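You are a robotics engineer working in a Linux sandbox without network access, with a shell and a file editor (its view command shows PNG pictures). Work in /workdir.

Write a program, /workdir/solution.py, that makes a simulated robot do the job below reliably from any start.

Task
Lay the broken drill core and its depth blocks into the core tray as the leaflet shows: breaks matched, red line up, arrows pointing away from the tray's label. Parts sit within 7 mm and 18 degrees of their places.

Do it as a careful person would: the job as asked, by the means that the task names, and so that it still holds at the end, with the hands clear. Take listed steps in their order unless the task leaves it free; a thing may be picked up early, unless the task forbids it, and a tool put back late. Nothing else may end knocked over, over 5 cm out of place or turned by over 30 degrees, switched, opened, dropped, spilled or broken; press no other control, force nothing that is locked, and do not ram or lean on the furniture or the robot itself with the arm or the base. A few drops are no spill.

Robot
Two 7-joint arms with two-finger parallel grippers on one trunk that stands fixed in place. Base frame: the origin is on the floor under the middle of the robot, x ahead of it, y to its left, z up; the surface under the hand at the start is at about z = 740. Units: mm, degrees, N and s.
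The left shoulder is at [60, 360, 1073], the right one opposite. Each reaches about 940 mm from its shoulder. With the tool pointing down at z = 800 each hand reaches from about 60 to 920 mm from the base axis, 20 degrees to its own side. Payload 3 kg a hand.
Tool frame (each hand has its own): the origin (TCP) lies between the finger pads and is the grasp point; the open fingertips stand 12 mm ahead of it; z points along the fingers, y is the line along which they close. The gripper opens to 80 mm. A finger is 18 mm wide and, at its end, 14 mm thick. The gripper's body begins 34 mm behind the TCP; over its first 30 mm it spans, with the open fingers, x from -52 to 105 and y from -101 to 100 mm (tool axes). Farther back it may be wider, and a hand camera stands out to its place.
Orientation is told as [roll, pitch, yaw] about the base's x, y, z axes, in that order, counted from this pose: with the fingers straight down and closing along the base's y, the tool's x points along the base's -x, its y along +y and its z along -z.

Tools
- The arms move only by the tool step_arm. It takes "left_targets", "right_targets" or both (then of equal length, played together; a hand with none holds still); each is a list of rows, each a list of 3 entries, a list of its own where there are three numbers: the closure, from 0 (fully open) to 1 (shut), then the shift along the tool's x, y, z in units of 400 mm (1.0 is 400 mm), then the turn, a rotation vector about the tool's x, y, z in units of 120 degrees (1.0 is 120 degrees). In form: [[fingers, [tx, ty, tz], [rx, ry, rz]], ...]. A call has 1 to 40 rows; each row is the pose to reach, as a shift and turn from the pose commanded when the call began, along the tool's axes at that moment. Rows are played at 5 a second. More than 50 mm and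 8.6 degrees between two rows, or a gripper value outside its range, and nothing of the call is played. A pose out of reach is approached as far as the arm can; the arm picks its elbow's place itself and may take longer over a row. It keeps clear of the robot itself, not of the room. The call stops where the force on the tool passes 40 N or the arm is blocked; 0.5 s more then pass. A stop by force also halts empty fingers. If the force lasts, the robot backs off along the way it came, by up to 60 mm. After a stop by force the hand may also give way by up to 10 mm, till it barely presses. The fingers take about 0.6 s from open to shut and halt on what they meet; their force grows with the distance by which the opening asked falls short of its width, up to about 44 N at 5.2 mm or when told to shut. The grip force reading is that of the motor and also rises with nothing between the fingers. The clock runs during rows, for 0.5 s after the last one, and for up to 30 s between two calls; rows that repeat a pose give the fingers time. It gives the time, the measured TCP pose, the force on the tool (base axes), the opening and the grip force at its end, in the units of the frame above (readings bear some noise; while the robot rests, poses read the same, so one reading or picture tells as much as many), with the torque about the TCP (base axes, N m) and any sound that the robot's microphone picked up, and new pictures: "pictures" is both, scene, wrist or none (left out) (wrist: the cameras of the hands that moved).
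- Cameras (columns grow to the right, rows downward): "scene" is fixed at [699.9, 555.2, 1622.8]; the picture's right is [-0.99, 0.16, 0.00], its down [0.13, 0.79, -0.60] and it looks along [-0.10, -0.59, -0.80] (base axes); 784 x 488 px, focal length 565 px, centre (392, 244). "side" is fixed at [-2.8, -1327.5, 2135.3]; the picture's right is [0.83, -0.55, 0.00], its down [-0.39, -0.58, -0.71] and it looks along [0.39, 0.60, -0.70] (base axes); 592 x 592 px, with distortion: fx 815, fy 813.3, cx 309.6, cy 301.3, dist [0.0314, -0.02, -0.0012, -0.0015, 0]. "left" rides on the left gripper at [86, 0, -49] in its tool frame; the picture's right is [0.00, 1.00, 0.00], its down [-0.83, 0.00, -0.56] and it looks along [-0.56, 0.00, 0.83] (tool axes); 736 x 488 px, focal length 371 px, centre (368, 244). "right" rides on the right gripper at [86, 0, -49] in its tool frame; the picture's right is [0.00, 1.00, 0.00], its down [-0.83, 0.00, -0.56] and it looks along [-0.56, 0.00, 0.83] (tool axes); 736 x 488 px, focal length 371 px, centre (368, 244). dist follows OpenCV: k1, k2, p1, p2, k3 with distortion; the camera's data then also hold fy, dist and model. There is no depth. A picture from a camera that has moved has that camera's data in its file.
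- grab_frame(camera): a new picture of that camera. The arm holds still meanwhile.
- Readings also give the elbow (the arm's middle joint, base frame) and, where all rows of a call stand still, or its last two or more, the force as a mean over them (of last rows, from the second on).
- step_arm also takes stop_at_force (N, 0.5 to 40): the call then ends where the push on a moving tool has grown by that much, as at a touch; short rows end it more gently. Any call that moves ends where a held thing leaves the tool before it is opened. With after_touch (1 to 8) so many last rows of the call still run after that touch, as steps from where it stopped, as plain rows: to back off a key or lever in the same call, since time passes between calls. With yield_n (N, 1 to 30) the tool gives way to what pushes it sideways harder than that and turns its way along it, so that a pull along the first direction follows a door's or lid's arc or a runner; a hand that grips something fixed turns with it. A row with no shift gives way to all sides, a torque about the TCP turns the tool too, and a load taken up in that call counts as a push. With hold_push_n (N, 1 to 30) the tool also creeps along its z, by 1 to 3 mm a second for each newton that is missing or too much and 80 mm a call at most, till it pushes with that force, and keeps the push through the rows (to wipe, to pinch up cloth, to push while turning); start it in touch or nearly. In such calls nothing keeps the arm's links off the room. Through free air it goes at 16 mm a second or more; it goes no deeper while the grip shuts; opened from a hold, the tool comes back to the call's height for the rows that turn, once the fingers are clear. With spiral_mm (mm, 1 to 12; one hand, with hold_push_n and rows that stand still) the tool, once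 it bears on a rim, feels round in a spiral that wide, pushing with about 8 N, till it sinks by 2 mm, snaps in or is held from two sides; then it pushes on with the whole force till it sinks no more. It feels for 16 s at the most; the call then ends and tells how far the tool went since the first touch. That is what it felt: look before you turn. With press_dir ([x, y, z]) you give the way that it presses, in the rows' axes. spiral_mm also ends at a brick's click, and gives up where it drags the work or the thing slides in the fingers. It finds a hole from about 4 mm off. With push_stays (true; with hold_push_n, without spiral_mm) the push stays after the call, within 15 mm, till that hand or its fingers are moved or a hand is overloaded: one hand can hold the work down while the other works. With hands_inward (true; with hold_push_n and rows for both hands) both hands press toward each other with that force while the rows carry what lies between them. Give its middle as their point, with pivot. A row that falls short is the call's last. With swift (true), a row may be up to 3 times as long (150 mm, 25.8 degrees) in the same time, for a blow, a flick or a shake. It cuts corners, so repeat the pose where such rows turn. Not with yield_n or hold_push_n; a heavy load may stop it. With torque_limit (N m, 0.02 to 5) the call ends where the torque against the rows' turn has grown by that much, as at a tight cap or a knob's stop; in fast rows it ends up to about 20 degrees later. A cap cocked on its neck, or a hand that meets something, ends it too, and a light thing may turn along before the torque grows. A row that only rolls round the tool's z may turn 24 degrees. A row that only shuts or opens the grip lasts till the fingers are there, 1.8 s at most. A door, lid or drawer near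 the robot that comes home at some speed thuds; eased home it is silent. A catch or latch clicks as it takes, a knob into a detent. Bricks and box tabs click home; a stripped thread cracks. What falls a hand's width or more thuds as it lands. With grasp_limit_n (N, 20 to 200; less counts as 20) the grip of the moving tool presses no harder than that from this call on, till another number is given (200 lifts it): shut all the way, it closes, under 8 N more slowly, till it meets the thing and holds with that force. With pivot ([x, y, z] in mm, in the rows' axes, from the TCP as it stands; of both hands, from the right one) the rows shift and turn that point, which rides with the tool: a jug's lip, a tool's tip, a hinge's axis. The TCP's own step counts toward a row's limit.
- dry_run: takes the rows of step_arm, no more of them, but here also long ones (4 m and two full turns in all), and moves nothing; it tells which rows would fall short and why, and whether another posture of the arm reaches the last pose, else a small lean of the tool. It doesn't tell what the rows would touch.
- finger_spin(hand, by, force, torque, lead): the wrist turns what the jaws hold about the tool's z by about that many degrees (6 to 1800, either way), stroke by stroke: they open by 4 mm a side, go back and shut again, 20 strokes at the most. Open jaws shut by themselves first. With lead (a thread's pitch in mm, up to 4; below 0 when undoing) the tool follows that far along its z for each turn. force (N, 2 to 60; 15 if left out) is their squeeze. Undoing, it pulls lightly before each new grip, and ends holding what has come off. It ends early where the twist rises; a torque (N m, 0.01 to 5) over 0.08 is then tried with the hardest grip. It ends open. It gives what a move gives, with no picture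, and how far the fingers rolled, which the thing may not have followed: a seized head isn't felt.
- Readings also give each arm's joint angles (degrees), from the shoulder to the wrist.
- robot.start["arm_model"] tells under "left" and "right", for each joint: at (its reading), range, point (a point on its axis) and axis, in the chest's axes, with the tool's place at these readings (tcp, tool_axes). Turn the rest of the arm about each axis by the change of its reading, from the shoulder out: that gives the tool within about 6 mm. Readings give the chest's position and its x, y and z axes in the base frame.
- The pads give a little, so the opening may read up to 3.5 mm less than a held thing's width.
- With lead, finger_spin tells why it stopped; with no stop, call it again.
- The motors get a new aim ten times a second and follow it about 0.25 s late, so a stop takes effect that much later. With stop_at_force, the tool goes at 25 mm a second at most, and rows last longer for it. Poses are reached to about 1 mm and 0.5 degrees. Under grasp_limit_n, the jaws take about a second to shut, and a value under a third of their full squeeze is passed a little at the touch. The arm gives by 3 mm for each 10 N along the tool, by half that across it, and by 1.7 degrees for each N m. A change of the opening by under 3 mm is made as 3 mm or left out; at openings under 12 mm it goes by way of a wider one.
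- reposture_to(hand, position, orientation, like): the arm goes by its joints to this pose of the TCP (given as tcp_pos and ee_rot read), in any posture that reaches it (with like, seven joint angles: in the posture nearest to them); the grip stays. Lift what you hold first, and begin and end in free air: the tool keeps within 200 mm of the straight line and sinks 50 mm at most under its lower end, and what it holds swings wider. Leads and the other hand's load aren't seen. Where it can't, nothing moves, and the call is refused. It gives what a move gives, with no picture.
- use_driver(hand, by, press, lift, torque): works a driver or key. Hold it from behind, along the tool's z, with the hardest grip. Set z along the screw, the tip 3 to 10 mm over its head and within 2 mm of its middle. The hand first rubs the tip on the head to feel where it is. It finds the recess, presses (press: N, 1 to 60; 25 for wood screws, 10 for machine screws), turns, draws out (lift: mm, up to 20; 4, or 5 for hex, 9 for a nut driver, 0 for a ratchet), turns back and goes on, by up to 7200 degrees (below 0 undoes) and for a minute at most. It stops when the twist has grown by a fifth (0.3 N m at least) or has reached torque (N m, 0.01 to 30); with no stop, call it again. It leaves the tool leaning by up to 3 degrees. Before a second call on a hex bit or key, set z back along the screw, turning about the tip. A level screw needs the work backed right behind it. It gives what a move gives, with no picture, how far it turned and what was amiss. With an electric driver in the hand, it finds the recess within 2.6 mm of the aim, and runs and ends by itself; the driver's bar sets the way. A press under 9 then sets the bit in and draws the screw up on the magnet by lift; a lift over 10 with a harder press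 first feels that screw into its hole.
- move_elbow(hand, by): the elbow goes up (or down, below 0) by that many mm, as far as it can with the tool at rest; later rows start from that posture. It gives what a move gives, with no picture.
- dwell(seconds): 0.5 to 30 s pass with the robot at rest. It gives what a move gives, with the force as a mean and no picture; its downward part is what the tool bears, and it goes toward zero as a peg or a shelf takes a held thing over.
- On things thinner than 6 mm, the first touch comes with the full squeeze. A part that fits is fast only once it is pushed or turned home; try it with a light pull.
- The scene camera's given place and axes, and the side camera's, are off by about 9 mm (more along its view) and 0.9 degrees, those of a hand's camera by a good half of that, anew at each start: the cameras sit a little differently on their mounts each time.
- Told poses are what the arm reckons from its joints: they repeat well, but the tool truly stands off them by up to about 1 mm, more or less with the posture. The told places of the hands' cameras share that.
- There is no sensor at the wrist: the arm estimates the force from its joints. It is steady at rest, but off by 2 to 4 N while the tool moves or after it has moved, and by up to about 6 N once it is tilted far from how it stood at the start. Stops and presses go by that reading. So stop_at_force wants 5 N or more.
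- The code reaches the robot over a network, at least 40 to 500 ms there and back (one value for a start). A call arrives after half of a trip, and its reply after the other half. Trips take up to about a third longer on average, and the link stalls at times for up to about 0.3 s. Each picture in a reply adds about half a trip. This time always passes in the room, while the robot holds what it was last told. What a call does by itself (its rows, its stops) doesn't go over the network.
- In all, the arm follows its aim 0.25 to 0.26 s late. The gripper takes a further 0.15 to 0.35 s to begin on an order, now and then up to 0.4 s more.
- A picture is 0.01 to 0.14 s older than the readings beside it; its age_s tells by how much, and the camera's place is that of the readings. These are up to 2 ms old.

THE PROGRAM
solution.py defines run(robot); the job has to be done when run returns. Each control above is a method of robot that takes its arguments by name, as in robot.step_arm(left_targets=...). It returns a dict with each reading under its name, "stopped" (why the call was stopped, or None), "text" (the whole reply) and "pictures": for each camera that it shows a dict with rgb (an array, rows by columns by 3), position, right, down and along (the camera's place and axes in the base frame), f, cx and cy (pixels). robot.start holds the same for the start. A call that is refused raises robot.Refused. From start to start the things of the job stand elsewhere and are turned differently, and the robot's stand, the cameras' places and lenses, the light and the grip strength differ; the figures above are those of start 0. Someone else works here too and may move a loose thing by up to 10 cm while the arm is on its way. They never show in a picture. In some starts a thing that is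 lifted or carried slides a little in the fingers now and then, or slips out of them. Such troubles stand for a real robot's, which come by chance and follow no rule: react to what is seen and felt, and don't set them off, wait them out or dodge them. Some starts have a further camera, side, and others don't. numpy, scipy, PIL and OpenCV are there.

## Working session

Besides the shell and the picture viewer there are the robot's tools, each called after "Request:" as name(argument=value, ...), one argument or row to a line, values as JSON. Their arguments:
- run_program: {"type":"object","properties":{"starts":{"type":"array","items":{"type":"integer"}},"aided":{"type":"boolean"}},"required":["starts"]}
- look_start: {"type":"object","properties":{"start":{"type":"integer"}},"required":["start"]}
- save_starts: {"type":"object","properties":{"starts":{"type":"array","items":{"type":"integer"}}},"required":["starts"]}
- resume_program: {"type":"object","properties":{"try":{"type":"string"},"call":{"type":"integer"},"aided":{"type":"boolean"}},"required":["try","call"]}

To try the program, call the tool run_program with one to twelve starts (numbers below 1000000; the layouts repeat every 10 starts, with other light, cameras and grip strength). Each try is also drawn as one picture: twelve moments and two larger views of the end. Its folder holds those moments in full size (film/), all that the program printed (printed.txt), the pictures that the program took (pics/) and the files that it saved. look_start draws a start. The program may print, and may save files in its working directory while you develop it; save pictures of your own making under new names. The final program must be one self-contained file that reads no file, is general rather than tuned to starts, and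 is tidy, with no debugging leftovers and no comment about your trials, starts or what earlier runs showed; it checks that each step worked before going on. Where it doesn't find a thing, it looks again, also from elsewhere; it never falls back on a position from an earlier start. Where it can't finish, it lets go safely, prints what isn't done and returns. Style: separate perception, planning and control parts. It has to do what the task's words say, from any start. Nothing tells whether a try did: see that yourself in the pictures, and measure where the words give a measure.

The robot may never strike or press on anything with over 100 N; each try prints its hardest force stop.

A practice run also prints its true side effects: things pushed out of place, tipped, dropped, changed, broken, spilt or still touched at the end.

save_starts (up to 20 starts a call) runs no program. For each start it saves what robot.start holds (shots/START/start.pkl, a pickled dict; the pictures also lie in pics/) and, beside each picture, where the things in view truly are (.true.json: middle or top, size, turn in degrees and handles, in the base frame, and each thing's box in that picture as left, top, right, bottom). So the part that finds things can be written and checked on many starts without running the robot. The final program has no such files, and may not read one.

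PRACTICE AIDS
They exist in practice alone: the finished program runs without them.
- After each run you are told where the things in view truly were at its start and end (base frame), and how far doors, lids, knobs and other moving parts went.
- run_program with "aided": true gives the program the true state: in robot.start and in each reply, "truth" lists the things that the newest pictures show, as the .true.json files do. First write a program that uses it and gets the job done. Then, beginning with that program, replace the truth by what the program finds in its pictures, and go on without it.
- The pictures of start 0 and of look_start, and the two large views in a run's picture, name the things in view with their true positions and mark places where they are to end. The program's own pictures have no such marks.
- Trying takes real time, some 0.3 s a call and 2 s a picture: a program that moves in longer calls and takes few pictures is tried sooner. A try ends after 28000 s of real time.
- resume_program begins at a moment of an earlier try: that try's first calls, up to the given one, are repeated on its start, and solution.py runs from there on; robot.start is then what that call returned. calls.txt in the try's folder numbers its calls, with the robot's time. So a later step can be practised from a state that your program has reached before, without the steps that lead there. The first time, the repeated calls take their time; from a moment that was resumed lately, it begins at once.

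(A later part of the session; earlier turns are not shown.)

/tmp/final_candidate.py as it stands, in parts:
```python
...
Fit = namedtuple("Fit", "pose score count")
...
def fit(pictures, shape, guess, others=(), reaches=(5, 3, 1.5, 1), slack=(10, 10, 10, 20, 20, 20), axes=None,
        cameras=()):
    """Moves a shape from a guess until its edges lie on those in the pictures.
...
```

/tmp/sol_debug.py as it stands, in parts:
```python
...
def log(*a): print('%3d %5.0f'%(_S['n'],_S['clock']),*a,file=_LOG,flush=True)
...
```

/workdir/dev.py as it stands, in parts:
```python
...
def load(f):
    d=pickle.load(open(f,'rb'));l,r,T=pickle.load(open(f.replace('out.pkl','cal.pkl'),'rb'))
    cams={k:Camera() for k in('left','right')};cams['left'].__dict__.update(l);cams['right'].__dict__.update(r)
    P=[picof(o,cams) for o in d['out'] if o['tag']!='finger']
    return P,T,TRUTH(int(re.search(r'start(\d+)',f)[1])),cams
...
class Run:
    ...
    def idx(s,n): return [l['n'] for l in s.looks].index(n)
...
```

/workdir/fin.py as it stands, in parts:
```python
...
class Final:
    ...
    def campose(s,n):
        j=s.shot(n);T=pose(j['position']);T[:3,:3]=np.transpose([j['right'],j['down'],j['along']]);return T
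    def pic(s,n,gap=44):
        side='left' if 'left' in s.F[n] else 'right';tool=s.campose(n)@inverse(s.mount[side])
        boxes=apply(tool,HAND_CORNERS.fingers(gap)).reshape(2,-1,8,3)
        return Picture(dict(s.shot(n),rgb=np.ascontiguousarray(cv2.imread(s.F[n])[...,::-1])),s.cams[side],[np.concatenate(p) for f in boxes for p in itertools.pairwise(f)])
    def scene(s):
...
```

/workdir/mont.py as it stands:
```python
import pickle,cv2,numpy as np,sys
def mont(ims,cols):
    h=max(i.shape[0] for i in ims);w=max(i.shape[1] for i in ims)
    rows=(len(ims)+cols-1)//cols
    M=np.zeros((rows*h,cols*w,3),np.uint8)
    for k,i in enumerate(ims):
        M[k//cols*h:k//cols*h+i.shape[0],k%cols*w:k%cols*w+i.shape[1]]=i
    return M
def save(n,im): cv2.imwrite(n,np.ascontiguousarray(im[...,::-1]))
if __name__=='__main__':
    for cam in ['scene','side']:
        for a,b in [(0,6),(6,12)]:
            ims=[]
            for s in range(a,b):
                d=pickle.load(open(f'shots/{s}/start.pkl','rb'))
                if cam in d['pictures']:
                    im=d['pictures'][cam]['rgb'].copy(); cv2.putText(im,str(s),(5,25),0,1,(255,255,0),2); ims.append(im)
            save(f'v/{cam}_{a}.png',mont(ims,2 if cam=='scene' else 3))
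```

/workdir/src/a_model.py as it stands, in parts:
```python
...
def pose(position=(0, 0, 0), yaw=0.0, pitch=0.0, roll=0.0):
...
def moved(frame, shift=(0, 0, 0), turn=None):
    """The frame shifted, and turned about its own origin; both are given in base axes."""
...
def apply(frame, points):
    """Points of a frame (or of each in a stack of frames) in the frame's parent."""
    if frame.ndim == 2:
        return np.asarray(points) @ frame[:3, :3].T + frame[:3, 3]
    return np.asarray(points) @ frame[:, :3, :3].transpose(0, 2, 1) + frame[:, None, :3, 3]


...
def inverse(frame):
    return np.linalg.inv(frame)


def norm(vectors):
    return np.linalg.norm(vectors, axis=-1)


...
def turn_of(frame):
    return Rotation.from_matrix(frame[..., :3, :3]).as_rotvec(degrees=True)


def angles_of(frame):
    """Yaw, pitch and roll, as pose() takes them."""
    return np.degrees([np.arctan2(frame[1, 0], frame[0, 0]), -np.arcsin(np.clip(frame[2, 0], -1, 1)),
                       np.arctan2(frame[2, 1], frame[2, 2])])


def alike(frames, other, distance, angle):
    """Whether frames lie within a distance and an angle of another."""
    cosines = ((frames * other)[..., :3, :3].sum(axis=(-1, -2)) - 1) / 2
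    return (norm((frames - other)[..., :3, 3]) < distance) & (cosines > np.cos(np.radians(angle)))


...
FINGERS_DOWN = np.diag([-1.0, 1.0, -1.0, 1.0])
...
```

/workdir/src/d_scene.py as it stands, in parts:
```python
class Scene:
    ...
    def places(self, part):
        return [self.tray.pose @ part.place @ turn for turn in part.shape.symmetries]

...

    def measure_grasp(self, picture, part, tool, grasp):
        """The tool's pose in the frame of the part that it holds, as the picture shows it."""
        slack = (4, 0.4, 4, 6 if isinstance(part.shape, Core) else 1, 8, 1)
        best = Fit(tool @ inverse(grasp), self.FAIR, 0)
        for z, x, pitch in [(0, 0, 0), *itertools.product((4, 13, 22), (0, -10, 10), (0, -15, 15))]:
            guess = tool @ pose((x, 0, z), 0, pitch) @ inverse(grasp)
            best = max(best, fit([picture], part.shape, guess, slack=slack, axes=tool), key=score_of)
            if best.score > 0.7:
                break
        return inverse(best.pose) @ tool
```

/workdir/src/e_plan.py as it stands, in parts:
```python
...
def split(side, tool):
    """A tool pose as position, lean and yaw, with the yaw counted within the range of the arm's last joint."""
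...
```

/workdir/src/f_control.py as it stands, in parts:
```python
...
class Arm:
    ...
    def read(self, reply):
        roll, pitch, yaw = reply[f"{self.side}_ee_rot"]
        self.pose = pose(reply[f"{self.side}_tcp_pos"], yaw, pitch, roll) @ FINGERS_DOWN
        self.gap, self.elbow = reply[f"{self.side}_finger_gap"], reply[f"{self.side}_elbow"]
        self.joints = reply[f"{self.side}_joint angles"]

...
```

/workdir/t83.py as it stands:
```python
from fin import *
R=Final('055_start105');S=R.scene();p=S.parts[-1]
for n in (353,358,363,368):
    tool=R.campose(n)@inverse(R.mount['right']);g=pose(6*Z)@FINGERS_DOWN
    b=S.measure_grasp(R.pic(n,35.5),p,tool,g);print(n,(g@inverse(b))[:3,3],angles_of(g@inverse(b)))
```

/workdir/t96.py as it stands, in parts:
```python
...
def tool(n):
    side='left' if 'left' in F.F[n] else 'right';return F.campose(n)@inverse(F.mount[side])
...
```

```bash
cd /workdir && cat dev.py src/debug.py && ls runs | tr '\n' ' ' && ls runs/*/log.txt | wc -l
```

```text
import os
os.environ['OMP_NUM_THREADS']='1';os.environ['OPENBLAS_NUM_THREADS']='1'
import glob,pickle,re,time,sys
from mont import mont,save
for f in sorted(glob.glob('/workdir/src/[a-z]_*.py')): exec(compile(open(f).read(),f,'exec'))
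np.set_printoptions(precision=2,suppress=True,linewidth=170)
TR={0:(715,-259),1:(765,-59),2:(715,-109),3:(765,-159),4:(715,-109),5:(715,-259),6:(715,-159),7:(715,-159),8:(715,-59),9:(715,-59)}
def toolof(o,side):
    r,p,y=o[side+'_ee_rot'];return pose(o[side+'_tcp_pos'],y,p,r)@np.diag([-1.,1,-1,1])
def fingers(gap):
    out=[]
    for s in(1,-1):
        out.append(np.array([(x,s*(gap/2+y),z) for x in(-9.5,9.5) for y,z in((0,12.5),(14,12.5),(0,-7),(16,-7))]))
        out.append(np.array([(x,s*(gap/2+y),z) for x in(-11,11) for y,z in((9,-6),(17,-6),(14,-34),(28,-30))]))
    return out
def picof(o,cams,side=None):
    side=side or o['side'];T=toolof(o,side)
    return Picture(o['pictures'][side],cams[side],[apply(T,c) for c in fingers(o[side+'_finger_gap'])])
def draw(p,items,im=None,others=(),g=1.3,s=1):
    if im is None: im=cv2.resize(np.clip(p.rgb*g,0,255).astype(np.uint8),None,fx=s,fy=s,interpolation=cv2.INTER_CUBIC)
    for sh,T in items:
        e=find_edges(p,sh,T,[o for o in others if o.pose is not T],3)
        if e is None: continue
        for a,w in zip(p.project(apply(T,e.points)),e.weights):
            u,v=((a+.5)*s-.5).round().astype(int);im[max(v,0):v+min(s,2),max(u,0):u+min(s,2)]=(0,255,0) if w>.5 else (255,0,255)
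    return im
def load(f):
    d=pickle.load(open(f,'rb'));l,r,T=pickle.load(open(f.replace('out.pkl','cal.pkl'),'rb'))
    cams={k:Camera() for k in('left','right')};cams['left'].__dict__.update(l);cams['right'].__dict__.update(r)
    P=[picof(o,cams) for o in d['out'] if o['tag']!='finger']
    return P,T,TRUTH(int(re.search(r'start(\d+)',f)[1])),cams
def TRUTH(s):
    import json
    T={}
    for st in (s%10,s%10+10):
        for f in sorted(glob.glob(f'/workdir/shots/{st}/pics/*.true.json')):
            for t in json.load(open(f))['things']: T.setdefault(t['name'],t)
    return T
SETS=[f.replace('cal.pkl','out.pkl') for f in sorted(glob.glob('/workdir/runs/00[56]_*/cal.pkl'))]
SH={n:s for _,r in LEAFLET for n,_,s in r}
class Run:
    def __init__(s,name):
        s.dir=glob.glob(f'/workdir/runs/{name}*')[0] if '/' not in name else name
        s.d=pickle.load(open(s.dir+'/state.pkl','rb'));s.looks=s.d['looks'];s.start=int(re.search(r'start(\d+)',s.dir)[1])
        s.files=[f for f in sorted(glob.glob(s.dir+'/pics/*.png'),key=lambda f:int(os.path.basename(f).split('_')[0])) if '/000_' not in f]
        s.files=s.files[max(0,len(s.files)-len(s.looks)):];s.cams={k:Camera() for k in SIDES}
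        for k in SIDES: s.cams[k].__dict__.update(s.d['cams'][k])
    def idx(s,n): return [l['n'] for l in s.looks].index(n)
    def pic(s,i):
        l=s.looks[i];return Picture(dict(l['shot'],rgb=np.ascontiguousarray(cv2.imread(s.files[i])[...,::-1])),s.cams[l['side']],list(l['covers']))
    def scene(s,i=None):
        v=s.d['survey'];d=v if i is None else s.looks[i]['scene']
        S=Scene();S.tray.pose=d['tray'];S.height=v['tray'][2,3];S.racks=[Thing(RACK,r) for r in d['racks']];S.bare=v['bare'].copy();S.clutter=cKDTree(v['obst'])
        if v['leaflet']: S.leaflet=Thing(leaflet_stand(v['leaflet'][0]),v['leaflet'][1])
        for p,T,h in zip(S.parts,d['parts'],d['held']):p.pose=T;p.held=h
        for a,b in zip(s.looks[:(i or 0)],s.looks[1:]):
            for p,A,B in zip(S.parts,a['scene']['parts'],b['scene']['parts']):
                if A is None and B is not None: S.clutter=cKDTree(S.clutter.data[Thing(p.shape,B).distance(S.clutter.data,30)>25])
        S.find_outline();return S
def part_of(S,name): return [p for p in S.parts if p.name.startswith(name)][0]
def mapim(S):
    O=S.clutter.data;pts=O[np.argsort(O[:,2])];im=cv2.resize(np.dstack([S.bare*70]*3).astype(np.uint8),None,fx=2,fy=2,interpolation=0)
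    for t in S.solids(): cv2.polylines(im,[cv2.convexHull(((apply(t.pose,t.shape.corners)[:,1::-1]-[-1000,380])/2).astype(np.int32))],True,(255,255,255))
    col=cv2.applyColorMap(np.clip((pts[:,2]-720)*.8,0,255).astype(np.uint8),cv2.COLORMAP_TURBO)[:,0,::-1]
    for q,k in zip(((pts[:,:2]-[380,-1000])/2).astype(int),col):
        if q.min()>=0: im[q[0]:q[0]+2,q[1]:q[1]+2]=k
    return im
def crop(v,items,c,others=(),h=120,mm=45,body=True):
    s=h/(mm*v.focal/norm(v.eye-c));u,w=v.project(c)
    M=np.array([[s,0,h-s*u],[0,s,h-s*w]])
    im=cv2.warpAffine(np.clip(v.rgb*1.3,0,255).astype(np.uint8),M,(2*h,2*h),flags=cv2.INTER_CUBIC)
    for sh,T in items:
        e=None if T is None else find_edges(v,sh,T,others,3)
        if e is None: continue
        for a,k in zip(v.project(apply(T,e.points)),e.weights):
            x,y=(M@np.r_[a,1]).round().astype(int)
            if min(x,y)>=0: im[y:y+2,x:x+2]=(0,255,0) if k>.5 else (255,0,255)
    if not body: return im
    b=cv2.warpAffine((v.body(items[0][0])*v.open*255).astype(np.uint8),M,(2*h,2*h))
    return np.vstack([im,np.dstack([b]*3)])
def sheet(ims,k=6,f='v/a.png'):
    ims=list(ims);k=min(k,len(ims))
    while len(ims)%k: ims.append(ims[0]*0)
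    cv2.imwrite(f,np.vstack([np.hstack(ims[i:i+k]) for i in range(0,len(ims),k)])[...,::-1])
def lab(im,t):
    im=np.ascontiguousarray(im);cv2.putText(im,t,(3,14),0,.45,(255,255,0),1);return im


import pickle,time,traceback,copy
np.set_printoptions(precision=1,suppress=True,linewidth=200)
_LOG=open('log.txt','w');_S=dict(clock=0,n=0,job=None,truth={},looks=[],t0=time.time())
def log(*a): print('%3d %5.0f'%(_S['n'],_S['clock']),*a,file=_LOG,flush=True)
def _d(T): return 'None' if T is None else '%s%s'%(T[:3,3],angles_of(T))
def _t(T): return '%s yaw %.0f tilt %.0f lean %.0f'%(T[:3,3],angles_of(T@FINGERS_DOWN)[0],np.degrees(np.arccos(-T[2,2].clip(-1,1))),np.degrees(np.arcsin(T[2,1])))
def _snap(S): return dict(tray=S.tray.pose,racks=[r.pose for r in S.racks],parts=[p.pose for p in S.parts],held=[p.held for p in S.parts])
class _Robot:
    def __init__(s,r): s.r,s.start,s.Refused=r,r.start,r.Refused
    def __getattr__(s,name):
        def call(**k):
            try: o=getattr(s.r,name)(**k)
            except s.Refused as e: log('   REFUSED',name,str(e)[:200]);raise
            _S['n']+=1;_S['clock']=o.get('clock',_S['clock']);_S['last']=o
            if o.get('truth'): _S['truth']={t['name']:t for t in (o['truth']['things'] if isinstance(o['truth'],dict) else o['truth'])}
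            _S.setdefault('all',{}).update(_S['truth'])
            extra=[l for l in o['text'].split('\n') if l and not l.startswith(('clock','left_','right_','chest','left joints','right joints','taken','stops so far','stopped'))]
            if extra or o['stopped']: log('   !',str(o['stopped'])[:90],str(extra)[:200])
            for k in SIDES: _S['q5']=max(_S.get('q5',0),abs(o.get(k+'_joint angles',[0]*7)[4]))
            if _S['n']==900: raise RuntimeError('dev cap on calls')
            return o
        return call
def _wrap(cls,name,after=None,before=None):
    f=getattr(cls,name)
    def g(self,*a,**k):
        b=before(self,*a) if before else None
        t=time.time();r=f(self,*a,**k);_S['dt']=time.time()-t;_S['b']=b
        if after: after(self,r,*a)
        return r
    setattr(cls,name,g)
def _err(part,T):
    t=_S['truth'].get(part.name)
    if t is None or T is None: return ''
    c=apply(T,(part.shape.low+part.shape.high)/2)
    return 'ERR %s %.0f'%(c-t['centre'],wrapped(2*(angles_of(T)[0]-t['yaw']))/2)+(' tilt %s'%t['tilt'] if t.get('tilt') else '')
def _look(a,p):
    o=_S['last'];sh={k:v for k,v in o['pictures'][a.side].items() if k!='rgb'}
    _S['looks'].append(dict(n=_S['n'],side=a.side,tool=a.pose,gap=a.gap,shot=sh,covers=list(p.covers),scene=_snap(_S['job'].scene),truth=_S['truth']))
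_wrap(Arm,'look',_look)
_wrap(Arm,'unflip',lambda a,r:log('   UNFLIP',a.side,a.joints))
_wrap(Arm,'reposture',lambda a,r,*k:(abs(_S['b'][4])>60 or abs(_S['b'][2])>60 or abs(_S['last'][a.side+'_joint angles'][2])>20) and log('   unwind',a.side,_S['b'],_S['last'][a.side+'_joint angles']),lambda a,*k:_S['last'].get(a.side+'_joint angles',[0]*7))
_wrap(Arm,'follow',lambda a,r,path:r or log('   short',a.side,_t(a.pose),'aim',_t(path[-1]),'q',np.round(_S['last'][a.side+'_joint angles'])))
_wrap(Arm,'grip',lambda a,r,o:log('   grip',a.side[0],round(o),'gap',a.gap,_t(a.pose),'F',np.array(_S['last'][a.side+'_wrist_force'])))
def _survey(j,r,*a):
    S=j.scene;log('survey',r,_d(S.tray.pose),len(S.racks),'racks, leaflet',S.leaflet and (inverse(S.tray.pose)@S.leaflet.pose)[:3,3],'missing',[p.name for p in S.parts if p.pose is None],'%.0fs'%_S['dt'])
    if r: _S['survey']=dict(_snap(S),bare=S.bare.copy(),obst=S.clutter.data,leaflet=S.leaflet and (S.leaflet.shape.prisms[0].ends,S.leaflet.pose))
_wrap(Job,'survey',_survey)
_wrap(Job,'lay',before=lambda j,p:log('LAY',p.name,_d(p.pose)))
_wrap(Job,'search',lambda j,r,p:log('  SEARCHED',p.name,r))
_wrap(Job,'inspect',before=lambda j:log('INSPECT'))
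def _move(tag):
    def f(pl,m,*a):
        if not m.side: return log(' ',tag,'NO MOVE')
        if tag=='plan' or m.cost>8: log(' ',tag,m.part.name,m.side,'%.1f'%m.cost,m.kind.__name__[:5],'open %.0f lift %.1f'%(m.opening,m.lift),'GOAL' if pl.scene.misfit(m.part,m.end)[0]<1 else 'REST '+_d(m.end),'%.1fs'%_S['dt'])
    return f
for _n,_g in(('next_move','plan'),('refined','refined'),('release','release')): _wrap(Planner,_n,_move(_g))
_wrap(Planner,'route',lambda p,r,*a:(r is None or _S['dt']>2) and log('  route',r is not None,'%.1fs'%_S['dt'],_t(a[1]),'->',_t(a[2])))
def _measure(S,r,pic,p):
    near=S.misfit(p)[0]<25
    log('   measure',p.name,('PLACE '+_d(min((inverse(q)@p.pose for q in S.places(p)),key=lambda T:norm(turn_of(T))))) if near else _d(p.pose),_err(p,p.pose),'scores',np.array(_S['scores'])*10)
_wrap(Scene,'measure',_measure,lambda *a:_S.update(scores=[]))
for _n in('fit_lying','best_fit'): _wrap(Scene,_n,lambda S,r,*a:_S.setdefault('scores',[]).append(r.score))
_wrap(Scene,'measure_grasp',lambda S,r,pic,p,tool,g:log('   hold',_d(g@inverse(r)),_err(p,tool@inverse(r))))
_wrap(Scene,'measure_tray',lambda S,r,pic:log('   tray',True,_d(S.tray.pose)))
def _review(S,r,*a):
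    for p,T in zip(S.parts,_S['rb']):
        if (T is None)!=(p.pose is None): log('   LOST' if p.pose is None else '   FOUND',p.name,_d(p.pose),_err(p,p.pose))
_wrap(Scene,'review',_review,lambda S,*a:_S.update(rb=[p.pose for p in S.parts]))
_wrap(Job,'__init__',lambda j,r,*a:_S.update(job=j))
_run=run
def run(robot):
    try: _run(_Robot(robot))
    except Exception: log(traceback.format_exc());raise
    finally:
        import resource
        j=_S['job'];log('END real %.0fs cpu %.0fs %d MB'%(time.time()-_S['t0'],time.process_time(),resource.getrusage(0).ru_maxrss/1024),'worst seen',np.max([j.scene.misfit(p) for p in j.scene.parts],axis=0),'max q5',_S.get('q5'))
        pickle.dump(dict(looks=_S['looks'],survey=_S.get('survey'),end=_snap(j.scene),cams={s:a.camera.__dict__ for s,a in j.arms.items()}),open('state.pkl','wb'))
002_start0 004_start2 004_start4 005_start1 005_start3 005_start5 006_start20 006_start22 006_start24 006_start26 006_start27 006_start28 006_start29 007_start2 008_start2 009_start2 010_start4 011_start4 012_start1 012_start4 012_start9 013_start1 014_start10 014_start12 014_start13 014_start15 014_start16 014_start17 014_start18 014_start19 015_start11 015_start15 015_start16 015_start17 015_start18 015_start19 016_start21 016_start23 016_start25 016_start9 017_start1 017_start19 017_start5 017_start9 018_start31 018_start34 018_start35 018_start38 018_start39 019_start30 019_start32 019_start33 019_start36 019_start37 019_start41 020_start42 020_start44 020_start46 020_start47 021_start50 021_start51 021_start52 021_start53 021_start54 022_start25 022_start36 022_start41 022_start52 022_start54 023_start54 023_start55 023_start56 023_start57 023_start58 023_start59 024_start60 024_start61 024_start62 024_start63 024_start64 024_start65 025_start66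 025_start67 025_start68 025_start69 025_start70 025_start71 026_start70 027_start70 028_start70 028_start72 028_start73 028_start74 028_start75 028_start79 029_start79 030_start79 031_start79 032_start79 033_start76 033_start77 033_start78 033_start79 033_start80 033_start89 034_start77 035_start77 036_start77 037_start77 038_start90 038_start91 038_start92 038_start93 038_start94 038_start95 039_start91 040_start91 041_start33 042_start33 043_start33 044_start33 045_start91 046_start91 047_start91 048_start76 049_start76 050_start76 051_start76 052_start91 053_start91 054_start100 054_start101 054_start96 054_start97 054_start98 054_start99 055_start102 055_start103 055_start104 055_start105 055_start106 055_start107 056_start105 057_start105 058_start107 059_start107 060_start107 061_start107 062_start91 063_start108 063_start109 063_start110 063_start111 063_start112 063_start113 064_start114 064_start115 064_start116 064_start117 064_start118 064_start119 065_start120 065_start121 065_start122 065_start123 065_start124 065_start125 104
```

```bash
cd /workdir && cat > t97.py <<'EOF'
# measure_grasp: old against new with disturbed priors on stored looks
from fin import *
def old(picture,part,tool,grasp):
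    slack=(4,.4,4,6 if isinstance(part.shape,Core) else 1,8,1);best=Fit(tool@inverse(grasp),.35,0)
    for z,x,pitch in [(0,0,0),*itertools.product((4,13,22),(0,-10,10),(0,-15,15))]:
        best=max(best,fit([picture],part.shape,tool@pose((x,0,z),0,pitch)@inverse(grasp),slack=slack,axes=tool),key=score_of)
        if best.score>.7: break
    return inverse(best.pose)@tool,best.score
SL=sorted(itertools.product((0,-10,10),range(-8,25,4),(0,-15,15)),key=norm)
def new(picture,part,tool,grasp):
    slack=(4,.4,4,6 if isinstance(part.shape,Core) else 1,8,1);best=Fit(tool@inverse(grasp),.35,0)
    for x,z,pitch in SL:
        best=max(best,fit([picture],part.shape,tool@pose((x,0,z),0,pitch)@inverse(grasp),slack=slack,axes=tool),key=score_of)
        if best.score>.8: break
    return inverse(best.pose)@tool,best.score
rng=np.random.default_rng(0);res=[];first=[];tm=[]
for name in sys.argv[1:]:
    R=Run(name);kind=None
    for l in open(R.dir+'/log.txt'):
        if ' plan ' in l: kind='GOAL' in l
        if ' hold [' in l and kind:
            i=R.idx(int(l.split()[0]));S=R.scene(i);p=[p for p in S.parts if p.held][0];tool=R.looks[i]['tool'];pic=R.pic(i)
            g=min((inverse(moved(q,55*Z))@tool for q in S.places(p)),key=lambda g:0)
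            g,s=new(pic,p,tool,g);first.append(s)
            if s<.8: print('low',name,l.split()[0],p.name,'%.2f'%s);continue
            d=(rng.uniform(-6,6),rng.uniform(-7,8),rng.uniform(-16,16))
            prior=g@pose((d[0],0,d[1]),0,d[2])
            row=[]
            for f in (old,new):
                t=time.time();a,sa=f(pic,p,tool,prior);e=g@inverse(a);row+=[norm(e[:3,3]),norm(turn_of(e)),sa]
            tm.append(time.time()-t);res.append(row)
            if max(row[0],row[3])>2.5 or max(row[1],row[4])>6: print(name,l.split()[0],p.name,np.round(d),np.round(row,2))
res=np.array(res);print(len(res),'old bad',((res[:,0]>2.5)|(res[:,1]>6)).sum(),'new bad',((res[:,3]>2.5)|(res[:,4]>6)).sum(),np.percentile(first,[0,2,10,50]),np.percentile(tm,[50,90,100]))
EOF
(python t97.py 024_start60 024_start61 024_start62 024_start63 024_start64 > o0.txt 2>&1 &  python t97.py 024_start65 025_start66 025_start67 025_start68 025_start69 > o1.txt 2>&1; wait); cat o0.txt o1.txt
```

```text
024_start60 72 yellow depth block [  2.  -3. -15.] [3.38 9.28 0.9  2.61 9.14 0.94]
024_start60 419 short basalt piece [  2.  -1. -12.] [1.19 7.24 0.75 0.21 1.56 0.83]
024_start61 108 short laterite piece [ -3.   6. -14.] [0.09 0.49 0.8  2.21 7.8  0.84]
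024_start61 327 short basalt piece [-0.  1.  9.] [2.5  8.51 0.83 2.5  8.51 0.83]
low 024_start62 89 short laterite piece 0.77
024_start62 271 short basalt piece [  5.  -4. -12.] [12.35  2.48  0.53  0.35  1.31  0.84]
024_start63 68 yellow depth block [  1.   6. -11.] [ 2.46 14.21  0.87  2.46 14.21  0.87]
024_start63 96 short laterite piece [ -1.   7. -15.] [ 7.13 16.13  0.72  0.31  0.5   0.82]
024_start63 359 white depth block [-1.  7.  2.] [5.96 2.17 0.72 1.99 1.56 0.88]
low 024_start64 83 short laterite piece 0.79
024_start64 133 short sandstone piece [ 1. -7.  9.] [9.63 9.74 0.44 0.28 0.43 0.88]
low 024_start64 145 long sandstone piece 0.79
024_start64 157 green depth block [ 6.  2. -6.] [0.94 9.66 0.81 0.94 9.66 0.81]
low 024_start64 214 short limestone piece 0.77
024_start64 230 red depth block [ -4.  -1. -14.] [0.71 0.63 0.93 5.54 5.4  0.82]
024_start64 290 long granite piece [-5. -6. 12.] [ 9.4  13.49  0.44  0.14  0.22  0.87]
76 old bad 10 new bad 6 [0.77 0.78 0.84 0.9 ] [0.02 0.14 0.18]
024_start65 70 yellow depth block [  2.  -3. -15.] [ 3.4   8.17  0.89  2.62 10.48  0.9 ]
024_start65 298 long basalt piece [-0.  6. 14.] [ 0.74  5.68  0.75  3.4  10.05  0.86]
low 025_start66 95 short laterite piece 0.76
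low 025_start66 234 short sandstone piece 0.79
025_start66 266 green depth block [  4.  -4. -14.] [3.86 5.14 0.79 2.03 7.64 0.95]
025_start66 334 red depth block [-1.  7. -0.] [6.26 3.41 0.82 6.26 3.41 0.82]
low 025_start66 345 short basalt piece 0.74
025_start67 65 yellow depth block [ 5. -5.  7.] [2.74 6.53 0.79 2.89 7.74 0.81]
low 025_start67 79 short laterite piece 0.72
low 025_start67 91 long laterite piece 0.74
low 025_start67 172 long limestone piece 0.70
025_start67 263 short granite piece [ -5.   6. -14.] [7.23 8.64 0.72 0.12 0.14 0.95]
025_start68 66 yellow depth block [  5.  -4. -12.] [2.19 5.51 0.89 2.62 9.36 0.96]
low 025_start68 115 long laterite piece 0.78
025_start68 194 short marl piece [ -1.   7. -15.] [1.08 1.65 0.78 3.32 3.91 0.84]
025_start68 260 short basalt piece [ 5. -5. 12.] [3.14 6.83 0.8  2.99 5.72 0.89]
025_start68 307 long granite piece [-2. -3. 12.] [2.93 5.9  0.87 2.93 5.9  0.87]
025_start69 147 green depth block [-1.  7.  2.] [6.59 4.34 0.78 0.13 0.18 0.85]
025_start69 216 short limestone piece [ 6.  2. -6.] [ 2.76  9.55  0.77  6.59 19.07  0.81]
025_start69 232 red depth block [ -4.   3. -10.] [5.17 4.59 0.72 7.06 5.06 0.83]
025_start69 244 short basalt piece [ 1.  2. 15.] [2.06 7.45 0.81 2.06 7.45 0.81]
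73 old bad 11 new bad 12 [0.7  0.73 0.8  0.88] [0.01 0.12 0.61]
```

```bash
cd /workdir && python - <<'EOF'
s=open('t97.py').read()
a=s.index('def new');b=s.index('rng=')
s=s[:a]+'''def new(picture,part,tool,grasp):
    slack=(4,.4,4,6 if isinstance(part.shape,Core) else 1,8,1)
    def settled(guess):
        for _ in range(3):
            found=fit([picture],part.shape,guess,slack=slack,axes=tool);guess=found.pose
            if found.score<.35: break
        return found
    expected=tool@inverse(grasp)
    best=settled(expected)
    if not (best.score>.7 and alike(best.pose,expected,2,5)):
        best=max([best,Fit(expected,.35,0)]+[settled(tool@pose((x,0,z),0,pitch)@inverse(grasp)) for x,z,pitch in SL],key=score_of)
    return inverse(best.pose)@tool,best.score
'''+s[b:]
s=s.replace('if s<.8','if s<.7')
open('t97.py','w').write(s)
EOF
(python t97.py 024_start60 024_start61 024_start62 024_start63 024_start64 > o0.txt 2>&1 &  python t97.py 024_start65 025_start66 025_start67 025_start68 025_start69 > o1.txt 2>&1; wait); cat o0.txt o1.txt
```

```text
024_start60 72 yellow depth block [  2.  -3. -15.] [3.4  9.36 0.72 0.07 0.19 0.97]
024_start60 419 short basalt piece [  2.  -1. -12.] [1.29 7.25 0.76 0.   0.   0.89]
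024_start60 486 white depth block [ 1. -2. -3.] [0.73 0.7  0.88 4.96 4.1  1.  ]
024_start61 327 short basalt piece [-0.  1.  9.] [2.54 8.63 0.84 0.   0.01 0.92]
024_start61 351 short granite piece [ 5. -5.  7.] [2.91 9.02 0.87 0.42 1.97 0.87]
024_start62 162 green depth block [ -6.   4. -15.] [6.47 9.23 0.76 6.11 8.88 0.83]
024_start62 254 red depth block [  5.  -4. -12.] [9.32 4.98 0.67 0.01 0.06 0.98]
024_start62 286 long basalt piece [ 4.  1. -7.] [1.63 7.51 0.79 0.38 1.71 0.93]
024_start62 329 white depth block [  1.   6. -11.] [0.81 6.54 0.75 0.04 0.06 0.95]
024_start63 68 yellow depth block [ -1.   7. -15.] [ 3.01 14.29  0.83  0.06  0.18  0.98]
024_start63 168 green depth block [-5. -1. -2.] [ 3.01  9.85  0.77  1.85 10.13  0.98]
024_start63 271 red depth block [5. 5. 5.] [6.99 4.53 0.71 7.   5.18 0.72]
024_start63 299 long basalt piece [  4.  -3. -11.] [13.2   4.17  0.64  0.    0.    0.95]
024_start63 359 white depth block [ 1. -4.  1.] [8.33 4.43 0.69 0.79 0.6  0.96]
024_start64 66 yellow depth block [ 0. -6. 15.] [ 4.35 11.46  0.87  2.14  6.21  0.97]
024_start64 83 short laterite piece [ 1. -7.  9.] [5.11 9.46 0.49 0.29 2.95 0.82]
024_start64 157 green depth block [-5.  0.  8.] [1.51 7.09 0.75 0.03 0.08 0.97]
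024_start64 230 red depth block [-5. -6. 12.] [ 9.94 22.29  0.7   0.06  0.27  0.97]
024_start64 259 long basalt piece [ 2. -2.  7.] [2.12 6.45 0.71 0.01 0.01 0.88]
024_start64 301 white depth block [ 4.  0. 16.] [6.67 8.79 0.7  0.89 0.85 0.99]
80 old bad 19 new bad 5 [0.71 0.77 0.84 0.9 ] [1.06 1.33 1.65]
024_start65 70 yellow depth block [  2.  -3. -15.] [ 2.85 13.77  0.82  3.23 12.68  0.96]
024_start65 154 green depth block [-4.  6.  1.] [ 0.25  4.35  0.92  4.09 13.13  0.93]
024_start65 273 red depth block [  2.  -1. -12.] [0.02 0.04 0.93 2.11 9.8  0.98]
025_start66 345 short basalt piece [-0.  1.  9.] [0.36 0.48 0.69 1.24 7.72 0.7 ]
025_start66 415 white depth block [ 4.  8. 15.] [0.27 0.36 0.91 4.92 4.08 1.  ]
025_start67 65 yellow depth block [-4.  8. 12.] [ 0.26  1.14  0.88  4.29 14.83  0.94]
025_start67 129 green depth block [ -6.   4. -15.] [ 1.26 16.79  0.79  0.    0.03  0.95]
025_start68 66 yellow depth block [ -1.   7. -15.] [ 5.43 17.01  0.85  2.67  9.34  0.96]
025_start68 166 green depth block [-5. -1. -2.] [2.16 7.53 0.84 0.08 0.34 1.  ]
025_start68 194 short marl piece [-2. -3. 12.] [0.88 1.78 0.79 2.78 4.27 0.85]
025_start68 260 short basalt piece [6. 7. 8.] [3.71 6.37 0.87 1.94 3.83 0.92]
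025_start68 275 long basalt piece [  4.  -3. -11.] [1.33 7.09 0.62 0.01 0.01 0.9 ]
025_start68 318 white depth block [ 1. -4.  1.] [4.63 4.28 0.71 0.65 0.58 0.96]
025_start69 72 yellow depth block [ 0. -6. 15.] [1.24 7.12 0.82 0.01 0.05 0.98]
025_start69 84 short laterite piece [ 1. -7.  9.] [4.52 4.44 0.44 0.03 0.07 0.84]
025_start69 147 green depth block [-5.  0.  8.] [1.89 8.54 0.74 0.53 1.38 0.89]
025_start69 188 short marl piece [ 3. -6. -3.] [3.16 9.54 0.6  0.12 0.56 0.9 ]
025_start69 216 short limestone piece [  3.   7. -12.] [ 0.02  0.03  0.85 12.78 32.71  0.92]
025_start69 232 red depth block [-5. -6. 12.] [8.76 9.96 0.64 0.01 0.14 0.9 ]
80 old bad 12 new bad 9 [0.71 0.71 0.76 0.89] [1.02 1.36 1.8 ]
```

```bash
cd /workdir && grep -c "hold.*ERR" runs/*/log.txt | grep -v ":0" | tr '\n' ' '; grep "hold.*ERR" runs/016_start21/log.txt | head -8; python - <<'EOF'
from dev import *
R=Run('016_start21');print(R.looks[30]['truth'].get('yellow depth block'))
EOF
```

```text
runs/011_start4/log.txt:155 runs/012_start1/log.txt:25 runs/012_start4/log.txt:39 runs/012_start9/log.txt:25 runs/014_start10/log.txt:19 runs/014_start12/log.txt:18 runs/014_start13/log.txt:21 runs/015_start11/log.txt:79 runs/015_start15/log.txt:84 runs/015_start16/log.txt:23 runs/015_start17/log.txt:17 runs/015_start18/log.txt:16 runs/015_start19/log.txt:17 runs/016_start21/log.txt:21 runs/016_start23/log.txt:24 runs/016_start25/log.txt:42 runs/016_start9/log.txt:17 runs/017_start1/log.txt:4 runs/017_start19/log.txt:3 runs/017_start5/log.txt:4 runs/017_start9/log.txt:8 runs/018_start31/log.txt:21 runs/018_start34/log.txt:17 runs/018_start35/log.txt:19 runs/018_start38/log.txt:16 runs/018_start39/log.txt:23 runs/019_start30/log.txt:18 runs/019_start32/log.txt:18 runs/019_start33/log.txt:66 runs/019_start36/log.txt:19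 runs/019_start37/log.txt:17 runs/019_start41/log.txt:19 runs/020_start42/log.txt:19 runs/020_start44/log.txt:28 runs/020_start46/log.txt:23 runs/020_start47/log.txt:18  68   150    hold [-0.4  0.7 -0.5][-0.5 -0.4  0.8] ERR [-1.5 -0.5 -1.2] -0
119   270    hold [ 1.6 -3.  -1.6][ -6.5  -0.4 -13.6] ERR [-0.3 -2.2 -2.4] -5 tilt 42
135   315    hold [-0.   0.3 -0.9][ 0.6 -0.2 -0.9] ERR [ 1.7  0.7 -0.9] 1 tilt 16
152   350    hold [-0.   0.6  0.8][-0.2  0.1 -0.1] ERR [0.4 0.1 0.8] 1 tilt 5
198   468    hold [ 1.7 -0.5 -0. ][-0.4  0.9 -5.1] ERR [-0.  -0.6  1.1] -1 tilt 147
215   506    hold [-0.   0.3  0.9][ 0.2 -0.  -1.7] ERR [1.2 1.1 0.1] -0 tilt 109
443  1028    hold [ 1.5  0.1 -0.6][-2.9 -0.8  2.9] ERR [-0.2  0.2 -0.5] -2 tilt 34
456  1060    hold [-0.6  0.4  0.9][ 0.   0.8 -0.2] ERR [-0.5  0.7  0.3] 0
{'name': 'yellow depth block', 'centre': [824.0, 83.0, 765.0], 'size': [20.0, 37.0, 40.0], 'yaw': -89.0, 'tilt': 0, 'foot_top_z': [745.0, 785.0]}
```

```bash
cd /workdir && cat > t98.py <<'EOF'
# collect fits for all guesses with disturbed priors (aided runs give the truth)
from fin import *
SL=sorted(itertools.product((0,-10,10),(-8,-4,0,4,8,13,17,22),(0,-15,15)),key=norm)
rng=np.random.default_rng(int(sys.argv[1]));out=[]
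for name in sys.argv[2:]:
    R=Run(name);kind=None
    for l in open(R.dir+'/log.txt'):
        if ' plan ' in l: kind='GOAL' in l
        if ' hold [' in l and kind and 'ERR' in l:
            kind=False
            v=[float(x) for x in re.findall(r'-?\d+\.\d*',l.split('hold')[1])[:9]]
            if norm(v[:3])>2 or norm(v[3:6])>4 or norm(v[6:9])>2.5: continue
            i=R.idx(int(l.split()[0]));S=R.scene(i);p=[p for p in S.parts if p.held][0];tool=R.looks[i]['tool'];pic=R.pic(i)
            slack=(4,.4,4,6 if isinstance(p.shape,Core) else 1,8,1)
            T=S.places(p)[0].copy();T[:3,3]+=R.looks[i]['truth'][p.name]['centre']-apply(T,(p.shape.low+p.shape.high)/2)
            f=fit([pic],p.shape,T,slack=(1,1,1,2,2,2),axes=tool)
            if f.score<.6: continue
            g=inverse(f.pose)@tool
            for d in [(rng.normal()*1,rng.normal()*1,rng.normal()*2),(rng.uniform(-3,3),rng.uniform(-5,8),rng.uniform(-4,4)),(rng.uniform(-7,7),rng.uniform(-5,8),rng.uniform(-20,20))]:
                prior=g@pose((d[0],0,d[1]),0,d[2]);rows=[]
                for x,z,pitch in SL:
                    a=fit([pic],p.shape,tool@pose((x,0,z),0,pitch)@inverse(prior),slack=slack,axes=tool)
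                    b=fit([pic],p.shape,a.pose,slack=slack,axes=tool) if a.score>.35 else a
                    rows.append([[h.score,h.count,norm((h.pose-f.pose)[:3,3]),norm(turn_of(inverse(f.pose)@h.pose)),norm((h.pose-tool@inverse(prior))[:3,3]),norm(turn_of(prior@inverse(tool)@h.pose))] for h in (a,b)])
                out.append((name,l.split()[0],p.name,d,np.array(rows)))
pickle.dump((SL,out),open(f'/tmp/mg{sys.argv[1]}.pkl','wb'))
EOF
(python t98.py 0 018_start31 018_start34 018_start35 018_start38 018_start39 020_start42 020_start44 > o0.txt 2>&1 &  python t98.py 1 019_start30 019_start32 019_start36 019_start37 019_start41 020_start46 020_start47 > o1.txt 2>&1; wait); cat o0.txt o1.txt; ls -la /tmp/mg*
```

```text
Traceback (most recent call last):
  File "/workdir/t98.py", line 13, in <module>
    i=R.idx(int(l.split()[0]));S=R.scene(i);p=[p for p in S.parts if p.held][0];tool=R.looks[i]['tool'];pic=R.pic(i)
                                                                                                            ~~~~~^^^
  File "/workdir/dev.py", line 50, in pic
    l=s.looks[i];return Picture(dict(l['shot'],rgb=np.ascontiguousarray(cv2.imread(s.files[i])[...,::-1])),s.cams[l['side']],list(l['covers']))
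                                                                                   ~~~~~~~^^^
IndexError: list index out of range
Traceback (most recent call last):
  File "/workdir/t98.py", line 13, in <module>
    i=R.idx(int(l.split()[0]));S=R.scene(i);p=[p for p in S.parts if p.held][0];tool=R.looks[i]['tool'];pic=R.pic(i)
                                                                                                            ~~~~~^^^
  File "/workdir/dev.py", line 50, in pic
    l=s.looks[i];return Picture(dict(l['shot'],rgb=np.ascontiguousarray(cv2.imread(s.files[i])[...,::-1])),s.cams[l['side']],list(l['covers']))
                                                                                   ~~~~~~~^^^
IndexError: list index out of rangels: cannot access '/tmp/mg*': No such file or directory
```

```bash
cd /workdir && for d in runs/*; do echo -n "$(basename $d):$(ls $d/pics 2>/dev/null | grep -c png) "; done; df -h . | tail -1
```

```text
002_start0:0 004_start2:0 004_start4:0 005_start1:0 005_start3:0 005_start5:0 006_start20:0 006_start22:0 006_start24:0 006_start26:0 006_start27:0 006_start28:0 006_start29:0 007_start2:0 008_start2:0 009_start2:0 010_start4:0 011_start4:0 012_start1:0 012_start4:0 012_start9:0 013_start1:0 014_start10:0 014_start12:0 014_start13:0 014_start15:0 014_start16:0 014_start17:0 014_start18:0 014_start19:0 015_start11:0 015_start15:0 015_start16:0 015_start17:0 015_start18:0 015_start19:0 016_start21:0 016_start23:0 016_start25:0 016_start9:0 017_start1:0 017_start19:0 017_start5:0 017_start9:0 018_start31:0 018_start34:0 018_start35:0 018_start38:0 018_start39:0 019_start30:0 019_start32:0 019_start33:0 019_start36:0 019_start37:0 019_start41:0 020_start42:0 020_start44:0 020_start46:0 020_start47:0 021_start50:0 021_start51:0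 021_start52:0 021_start53:0 021_start54:0 022_start25:0 022_start36:0 022_start41:0 022_start52:0 022_start54:0 023_start54:0 023_start55:0 023_start56:0 023_start57:0 023_start58:0 023_start59:0 024_start60:143 024_start61:98 024_start62:83 024_start63:92 024_start64:80 024_start65:95 025_start66:107 025_start67:80 025_start68:86 025_start69:92 025_start70:137 025_start71:98 026_start70:2 027_start70:5 028_start70:99 028_start72:98 028_start73:87 028_start74:114 028_start75:86 028_start79:79 029_start79:1 030_start79:1 031_start79:1 032_start79:44 033_start76:87 033_start77:96 033_start78:110 033_start79:122 033_start80:88 033_start89:103 034_start77:1 035_start77:1 036_start77:1 037_start77:2 038_start90:86 038_start91:162 038_start92:122 038_start93:90 038_start94:94 038_start95:88 039_start91:28 040_start91:38 041_start33:83 042_start33:2 043_start33:25 044_start33:112 045_start91:85 046_start91:42 047_start91:61 048_start76:179 049_start76:23 050_start76:0 051_start76:0 052_start91:31 053_start91:26 054_start100:91 054_start101:96 054_start96:94 054_start97:89 054_start98:101 054_start99:102 055_start102:90 055_start103:93 055_start104:80 055_start105:159 055_start106:86 055_start107:136 056_start105:0 057_start105:0 058_start107:57 059_start107:59 060_start107:49 061_start107:35 062_start91:23 063_start108:77 063_start109:100 063_start110:83 063_start111:97 063_start112:105 063_start113:89 064_start114:99 064_start115:113 064_start116:88 064_start117:81 064_start118:89 064_start119:119 065_start120:116 065_start121:97 065_start122:98 065_start123:96 065_start124:81 065_start125:100 /dev/vda        252G  5.6G   76G   7% /
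```

```bash
cd /workdir && grep -n "def hover_at" -A6 src/e_plan.py; grep -n "def goals" -A22 src/e_plan.py; sed -i "s/ and 'ERR' in l:/:/; s/ or norm(v\[6:9\])>2.5//; s/T=S.places(p)\[0\].copy();.*/T=moved(S.places(p)[0],55*Z)/; s/if f.score<.6: continue/if f.score<.7 or not alike(f.pose,T,2,4): continue/" t98.py
(python t98.py 0 024_start60 024_start61 024_start62 024_start63 024_start64 028_start72 028_start73 > o0.txt 2>&1 &  python t98.py 1 024_start65 025_start66 025_start67 025_start68 025_start69 028_start74 028_start75 > o1.txt 2>&1; wait); cat o0.txt o1.txt; ls -la /tmp/mg*
```

```text
457:    def hover_at(self, frame):
458-        """How high a part is held above a pose that it leaves or is bound for."""
459-        return HOVER if self.scene.floor_under(frame) else LOW_HOVER
460-
461-    def entry(self, part, end):
462-        """The shift along the tray at which a part comes down clear of its neighbours."""
463-        shifts = np.arange(-10, 24, 0.5)[:, None] * self.scene.tray.pose[:3, 0]
285:    def goals(self, part, rolls=(0, -4.5, 4.5)):
286-        """The poses in which a part may be let go at its place; a core rights itself from a slight roll."""
287-        return [(place @ pose(roll=roll), (roll / 2.5) ** 2) for place in self.scene.places(part)
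288-                for roll in (rolls if isinstance(part.shape, Core) else [0])]
289-
290-    def free_spots(self, part):
291-        """Places on the bare table with much room around them, near the robot's middle."""
292-        points = GROUND + self.scene.height * Z
293-        bare = self.scene.bare.copy()
294-        for thing in self.scene.solids():
295-            bare[thing.distance(points + 10 * Z, 8) < 6] = thing is part and not self.scene.floor_under(part.pose)
296-        space = ndimage.distance_transform_edt(ndimage.binary_closing(bare)) * CELL
297-        farthest = np.max([norm((points - shoulder)[..., :2]) for shoulder in SHOULDERS.values()], axis=0)
298-        worth = (space > 30) * (np.minimum(space, 70) - np.maximum(farthest - 760, 0) / 8)
299-        return [points[cell] for cell in itertools.islice(peaks_of(worth, 0, 50), 8)]
300-
301-    def rests(self, part, attitudes, in_tray=True):
302-        """Free poses, each with a cost, in which a part can be set down to be taken anew; the cheapest first."""
303-        rests = [(pose(spot, yaw) @ rest, 2 + 0.3 * rank + 1.5 * abs(np.sin(np.radians(yaw))) + tilt_of(rest) / 2)
304-                 for rank, spot in enumerate(self.free_spots(part)) for rest in attitudes for yaw in range(0, 360, 45)]
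305-        if in_tray and any(tilt_of(rest) < 1 for rest in attitudes):
306-            rests += [(self.scene.tray.pose @ pose((x, y, part.place[2, 3]), yaw), 0.0)
307-                      for x in range(-90, 91, 45) for y in (-TRAY_PITCH, 0) if y < part.place[1, 3] for yaw in (0, 180)]
-rw-r--r-- 1 agent agent 1953177 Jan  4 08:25 /tmp/mg0.pkl
-rw-r--r-- 1 agent agent 2079120 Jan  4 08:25 /tmp/mg1.pkl
```

```bash
cd /workdir && cat > t99.py <<'EOF'
import pickle,numpy as np,itertools
SL,a=pickle.load(open('/tmp/mg0.pkl','rb'));_,b=pickle.load(open('/tmp/mg1.pkl','rb'));D=a+b
print(len(D))
OLD=[SL.index((x,z,p)) for z,x,p in [(0,0,0),*itertools.product((4,13,22),(0,-10,10),(0,-15,15))]]
def ev(order,k,first,acc,pen=0,cnt=0):
    E=[]
    for name,n,p,d,R in D:
        best=(.35,np.hypot(d[0],d[1]),abs(d[2]))
        for j,i in enumerate(order):
            s,c,e,r,m,t=R[i,k];s2=s-pen*np.hypot(m,t/2)
            if cnt: s2*=min(1,c/max(R[0,k,1],1))**cnt
            if s2>best[0]: best=(s2,e,r)
            if best[0]>(first if j==0 else acc): break
        E.append(best)
    E=np.array(E).reshape(-1,3,3)
    return 'bad %s worse %s'%(((E[...,1]>3)|(E[...,2]>8)).sum(0),((E[...,1]>6)|(E[...,2]>14)).sum(0))
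print('old',ev(OLD,0,.7,.7))
A=range(len(SL))
for k in(0,1):
  for first,acc in((.7,.7),(.7,.8),(.75,.85),(.8,.8),(.75,2),(.8,2),(.85,2),(2,2)):
    print(k,first,acc,*[ev(A,k,first,acc,pen,cnt)+' |' for pen,cnt in((0,0),(.005,0),(.01,0),(.005,1))])
EOF
python t99.py
```

```text
576
old bad [ 2 19 26] worse [0 3 9]
0 0.7 0.7 bad [ 3 17 29] worse [0 3 9] | bad [ 3 17 23] worse [0 3 7] | bad [ 3 15 23] worse [0 3 7] | bad [ 2 18 21] worse [0 4 6] |
0 0.7 0.8 bad [ 2 17 21] worse [0 3 5] | bad [ 2 16 18] worse [0 2 4] | bad [ 2 15 18] worse [0 2 4] | bad [ 2 17 19] worse [0 3 5] |
0 0.75 0.85 bad [ 2 15 17] worse [0 2 4] | bad [ 1 15 16] worse [0 2 4] | bad [ 0 11 14] worse [0 1 4] | bad [ 1 15 19] worse [0 3 5] |
0 0.8 0.8 bad [ 0 11 20] worse [0 3 7] | bad [ 0  7 18] worse [0 0 5] | bad [ 1  8 12] worse [0 0 2] | bad [ 1  9 18] worse [0 1 5] |
0 0.75 2 bad [ 3 17 18] worse [1 2 5] | bad [ 2 16 15] worse [0 2 5] | bad [ 1 12 14] worse [0 1 4] | bad [ 1 17 19] worse [0 3 6] |
0 0.8 2 bad [ 1 12 16] worse [1 2 6] | bad [ 2  9 14] worse [0 0 5] | bad [ 2  9 11] worse [0 0 1] | bad [ 1 11 18] worse [0 1 6] |
0 0.85 2 bad [ 2  9 14] worse [1 0 4] | bad [ 2  9 11] worse [0 0 2] | bad [ 2  9 12] worse [0 0 1] | bad [ 1 11 15] worse [0 1 3] |
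0 2 2 bad [10 11 14] worse [2 3 4] | bad [ 7 11 11] worse [1 2 2] | bad [ 4 11 10] worse [0 2 1] | bad [ 3 10 18] worse [0 1 2] |
1 0.7 0.7 bad [ 1 18 27] worse [0 4 8] | bad [ 1 17 25] worse [0 4 6] | bad [ 1 17 19] worse [0 4 5] | bad [ 2 17 25] worse [0 4 7] |
1 0.7 0.8 bad [ 1 18 23] worse [0 4 6] | bad [ 1 15 21] worse [0 3 5] | bad [ 1 15 19] worse [0 3 6] | bad [ 2 15 23] worse [0 3 6] |
1 0.75 0.85 bad [ 2 16 20] worse [0 4 5] | bad [ 1 14 18] worse [0 2 6] | bad [ 0 11 14] worse [0 0 3] | bad [ 3 14 19] worse [0 2 6] |
1 0.8 0.8 bad [ 1 15 17] worse [0 4 5] | bad [ 2  7 13] worse [0 0 3] | bad [ 2  6 13] worse [0 0 2] | bad [ 2  8 16] worse [0 0 3] |
1 0.75 2 bad [ 2 16 20] worse [0 4 5] | bad [ 2 14 18] worse [0 2 6] | bad [ 1 11 14] worse [0 0 3] | bad [ 3 14 19] worse [0 2 6] |
1 0.8 2 bad [ 1 12 16] worse [0 2 5] | bad [ 1  7 13] worse [0 0 3] | bad [ 1  6 13] worse [0 0 2] | bad [ 2  8 17] worse [0 0 3] |
1 0.85 2 bad [ 1  7 12] worse [0 1 2] | bad [ 1  6 12] worse [0 0 2] | bad [ 1  7 10] worse [0 1 2] | bad [ 2  6 16] worse [0 0 2] |
1 2 2 bad [11 12 10] worse [2 7 2] | bad [ 6 10 11] worse [1 4 3] | bad [ 2  8 11] worse [0 2 3] | bad [ 4  4 16] worse [0 0 3] |
```

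```bash
cd /workdir && python - <<'EOF'
s=open('src/d_scene.py').read()
a=s.index('    def measure_grasp')
s=s[:a]+'''    def measure_grasp(self, picture, part, tool, grasp):
        """The tool's pose in the frame of the part that it holds, as the picture shows it. Small slides are likelier."""
        slack = (4, 0.4, 4, 6 if isinstance(part.shape, Core) else 1, 8, 1)
        best = Fit(tool @ inverse(grasp), self.FAIR, 0)
        for x, z, pitch in sorted(itertools.product((0, -10, 10), range(-8, 25, 4), (0, -15, 15)), key=norm):
            found = fit([picture], part.shape, tool @ pose((x, 0, z), 0, pitch) @ inverse(grasp), slack=slack, axes=tool)
            slide = grasp @ inverse(tool) @ found.pose
            oddness = np.hypot(norm(slide[:3, 3]), norm(turn_of(slide)) / 2)
            best = max(best, found._replace(score=found.score - oddness / 100), key=score_of)
            if best.score > self.BEYOND_DOUBT:
                break
        return inverse(best.pose) @ tool
'''
s=s.replace('''holds, as the picture shows it. Small slides are likelier."""''','''holds, as a picture shows it. Small slides are likelier."""''')
s=s.replace('''            found = fit([picture], part.shape, tool @ pose((x, 0, z), 0, pitch) @ inverse(grasp), slack=slack, axes=tool)
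''','''            guess = tool @ pose((x, 0, z), 0, pitch) @ inverse(grasp)
            found = fit([picture], part.shape, guess, slack=slack, axes=tool)
''')
open('src/d_scene.py','w').write(s)
EOF
awk 'length>120' src/[a-z]_*.py; python t83.py; cat > t100.py <<'EOF'
from fin import *
F=Final('065_start120');S=F.scene();p=S.parts[15]
def tool(n):
    side='left' if 'left' in F.F[n] else 'right';return F.campose(n)@inverse(F.mount[side])
for n,g0 in ((389,0),(394,-16),(405,-16),(480,0)):
  T=tool(n);pic=F.pic(n,35.6);g=pose((0,0,6),180,g0)@FINGERS_DOWN;t=time.time();b=S.measure_grasp(pic,p,T,g)
  print(n,b[:3,3],angles_of(b@FINGERS_DOWN),time.time()-t)
EOF
python t100.py
```

```text
353 [ 1.99 -0.01  3.48] [  0.38 -31.07  -0.49]
358 [0.26 0.01 5.04] [  0.31 -32.92  -0.38]
363 [3.05 0.01 5.25] [  0.26 -27.76  -0.31]
368 [13.87  0.   -1.53] [  0.25 -23.55  -0.33]
389 [ 0.25 -0.29  5.28] [-179.64    0.8    -0.43] 0.10322785377502441
394 [-4.17 -0.07 -0.09] [-179.99  -12.29    0.03] 0.12109518051147461
405 [-3.84 -0.1  -0.54] [179.97 -12.91   0.08] 0.12923121452331543
480 [ 0.15 -0.26  4.64] [-179.76    0.5    -0.14] 0.10351109504699707
```

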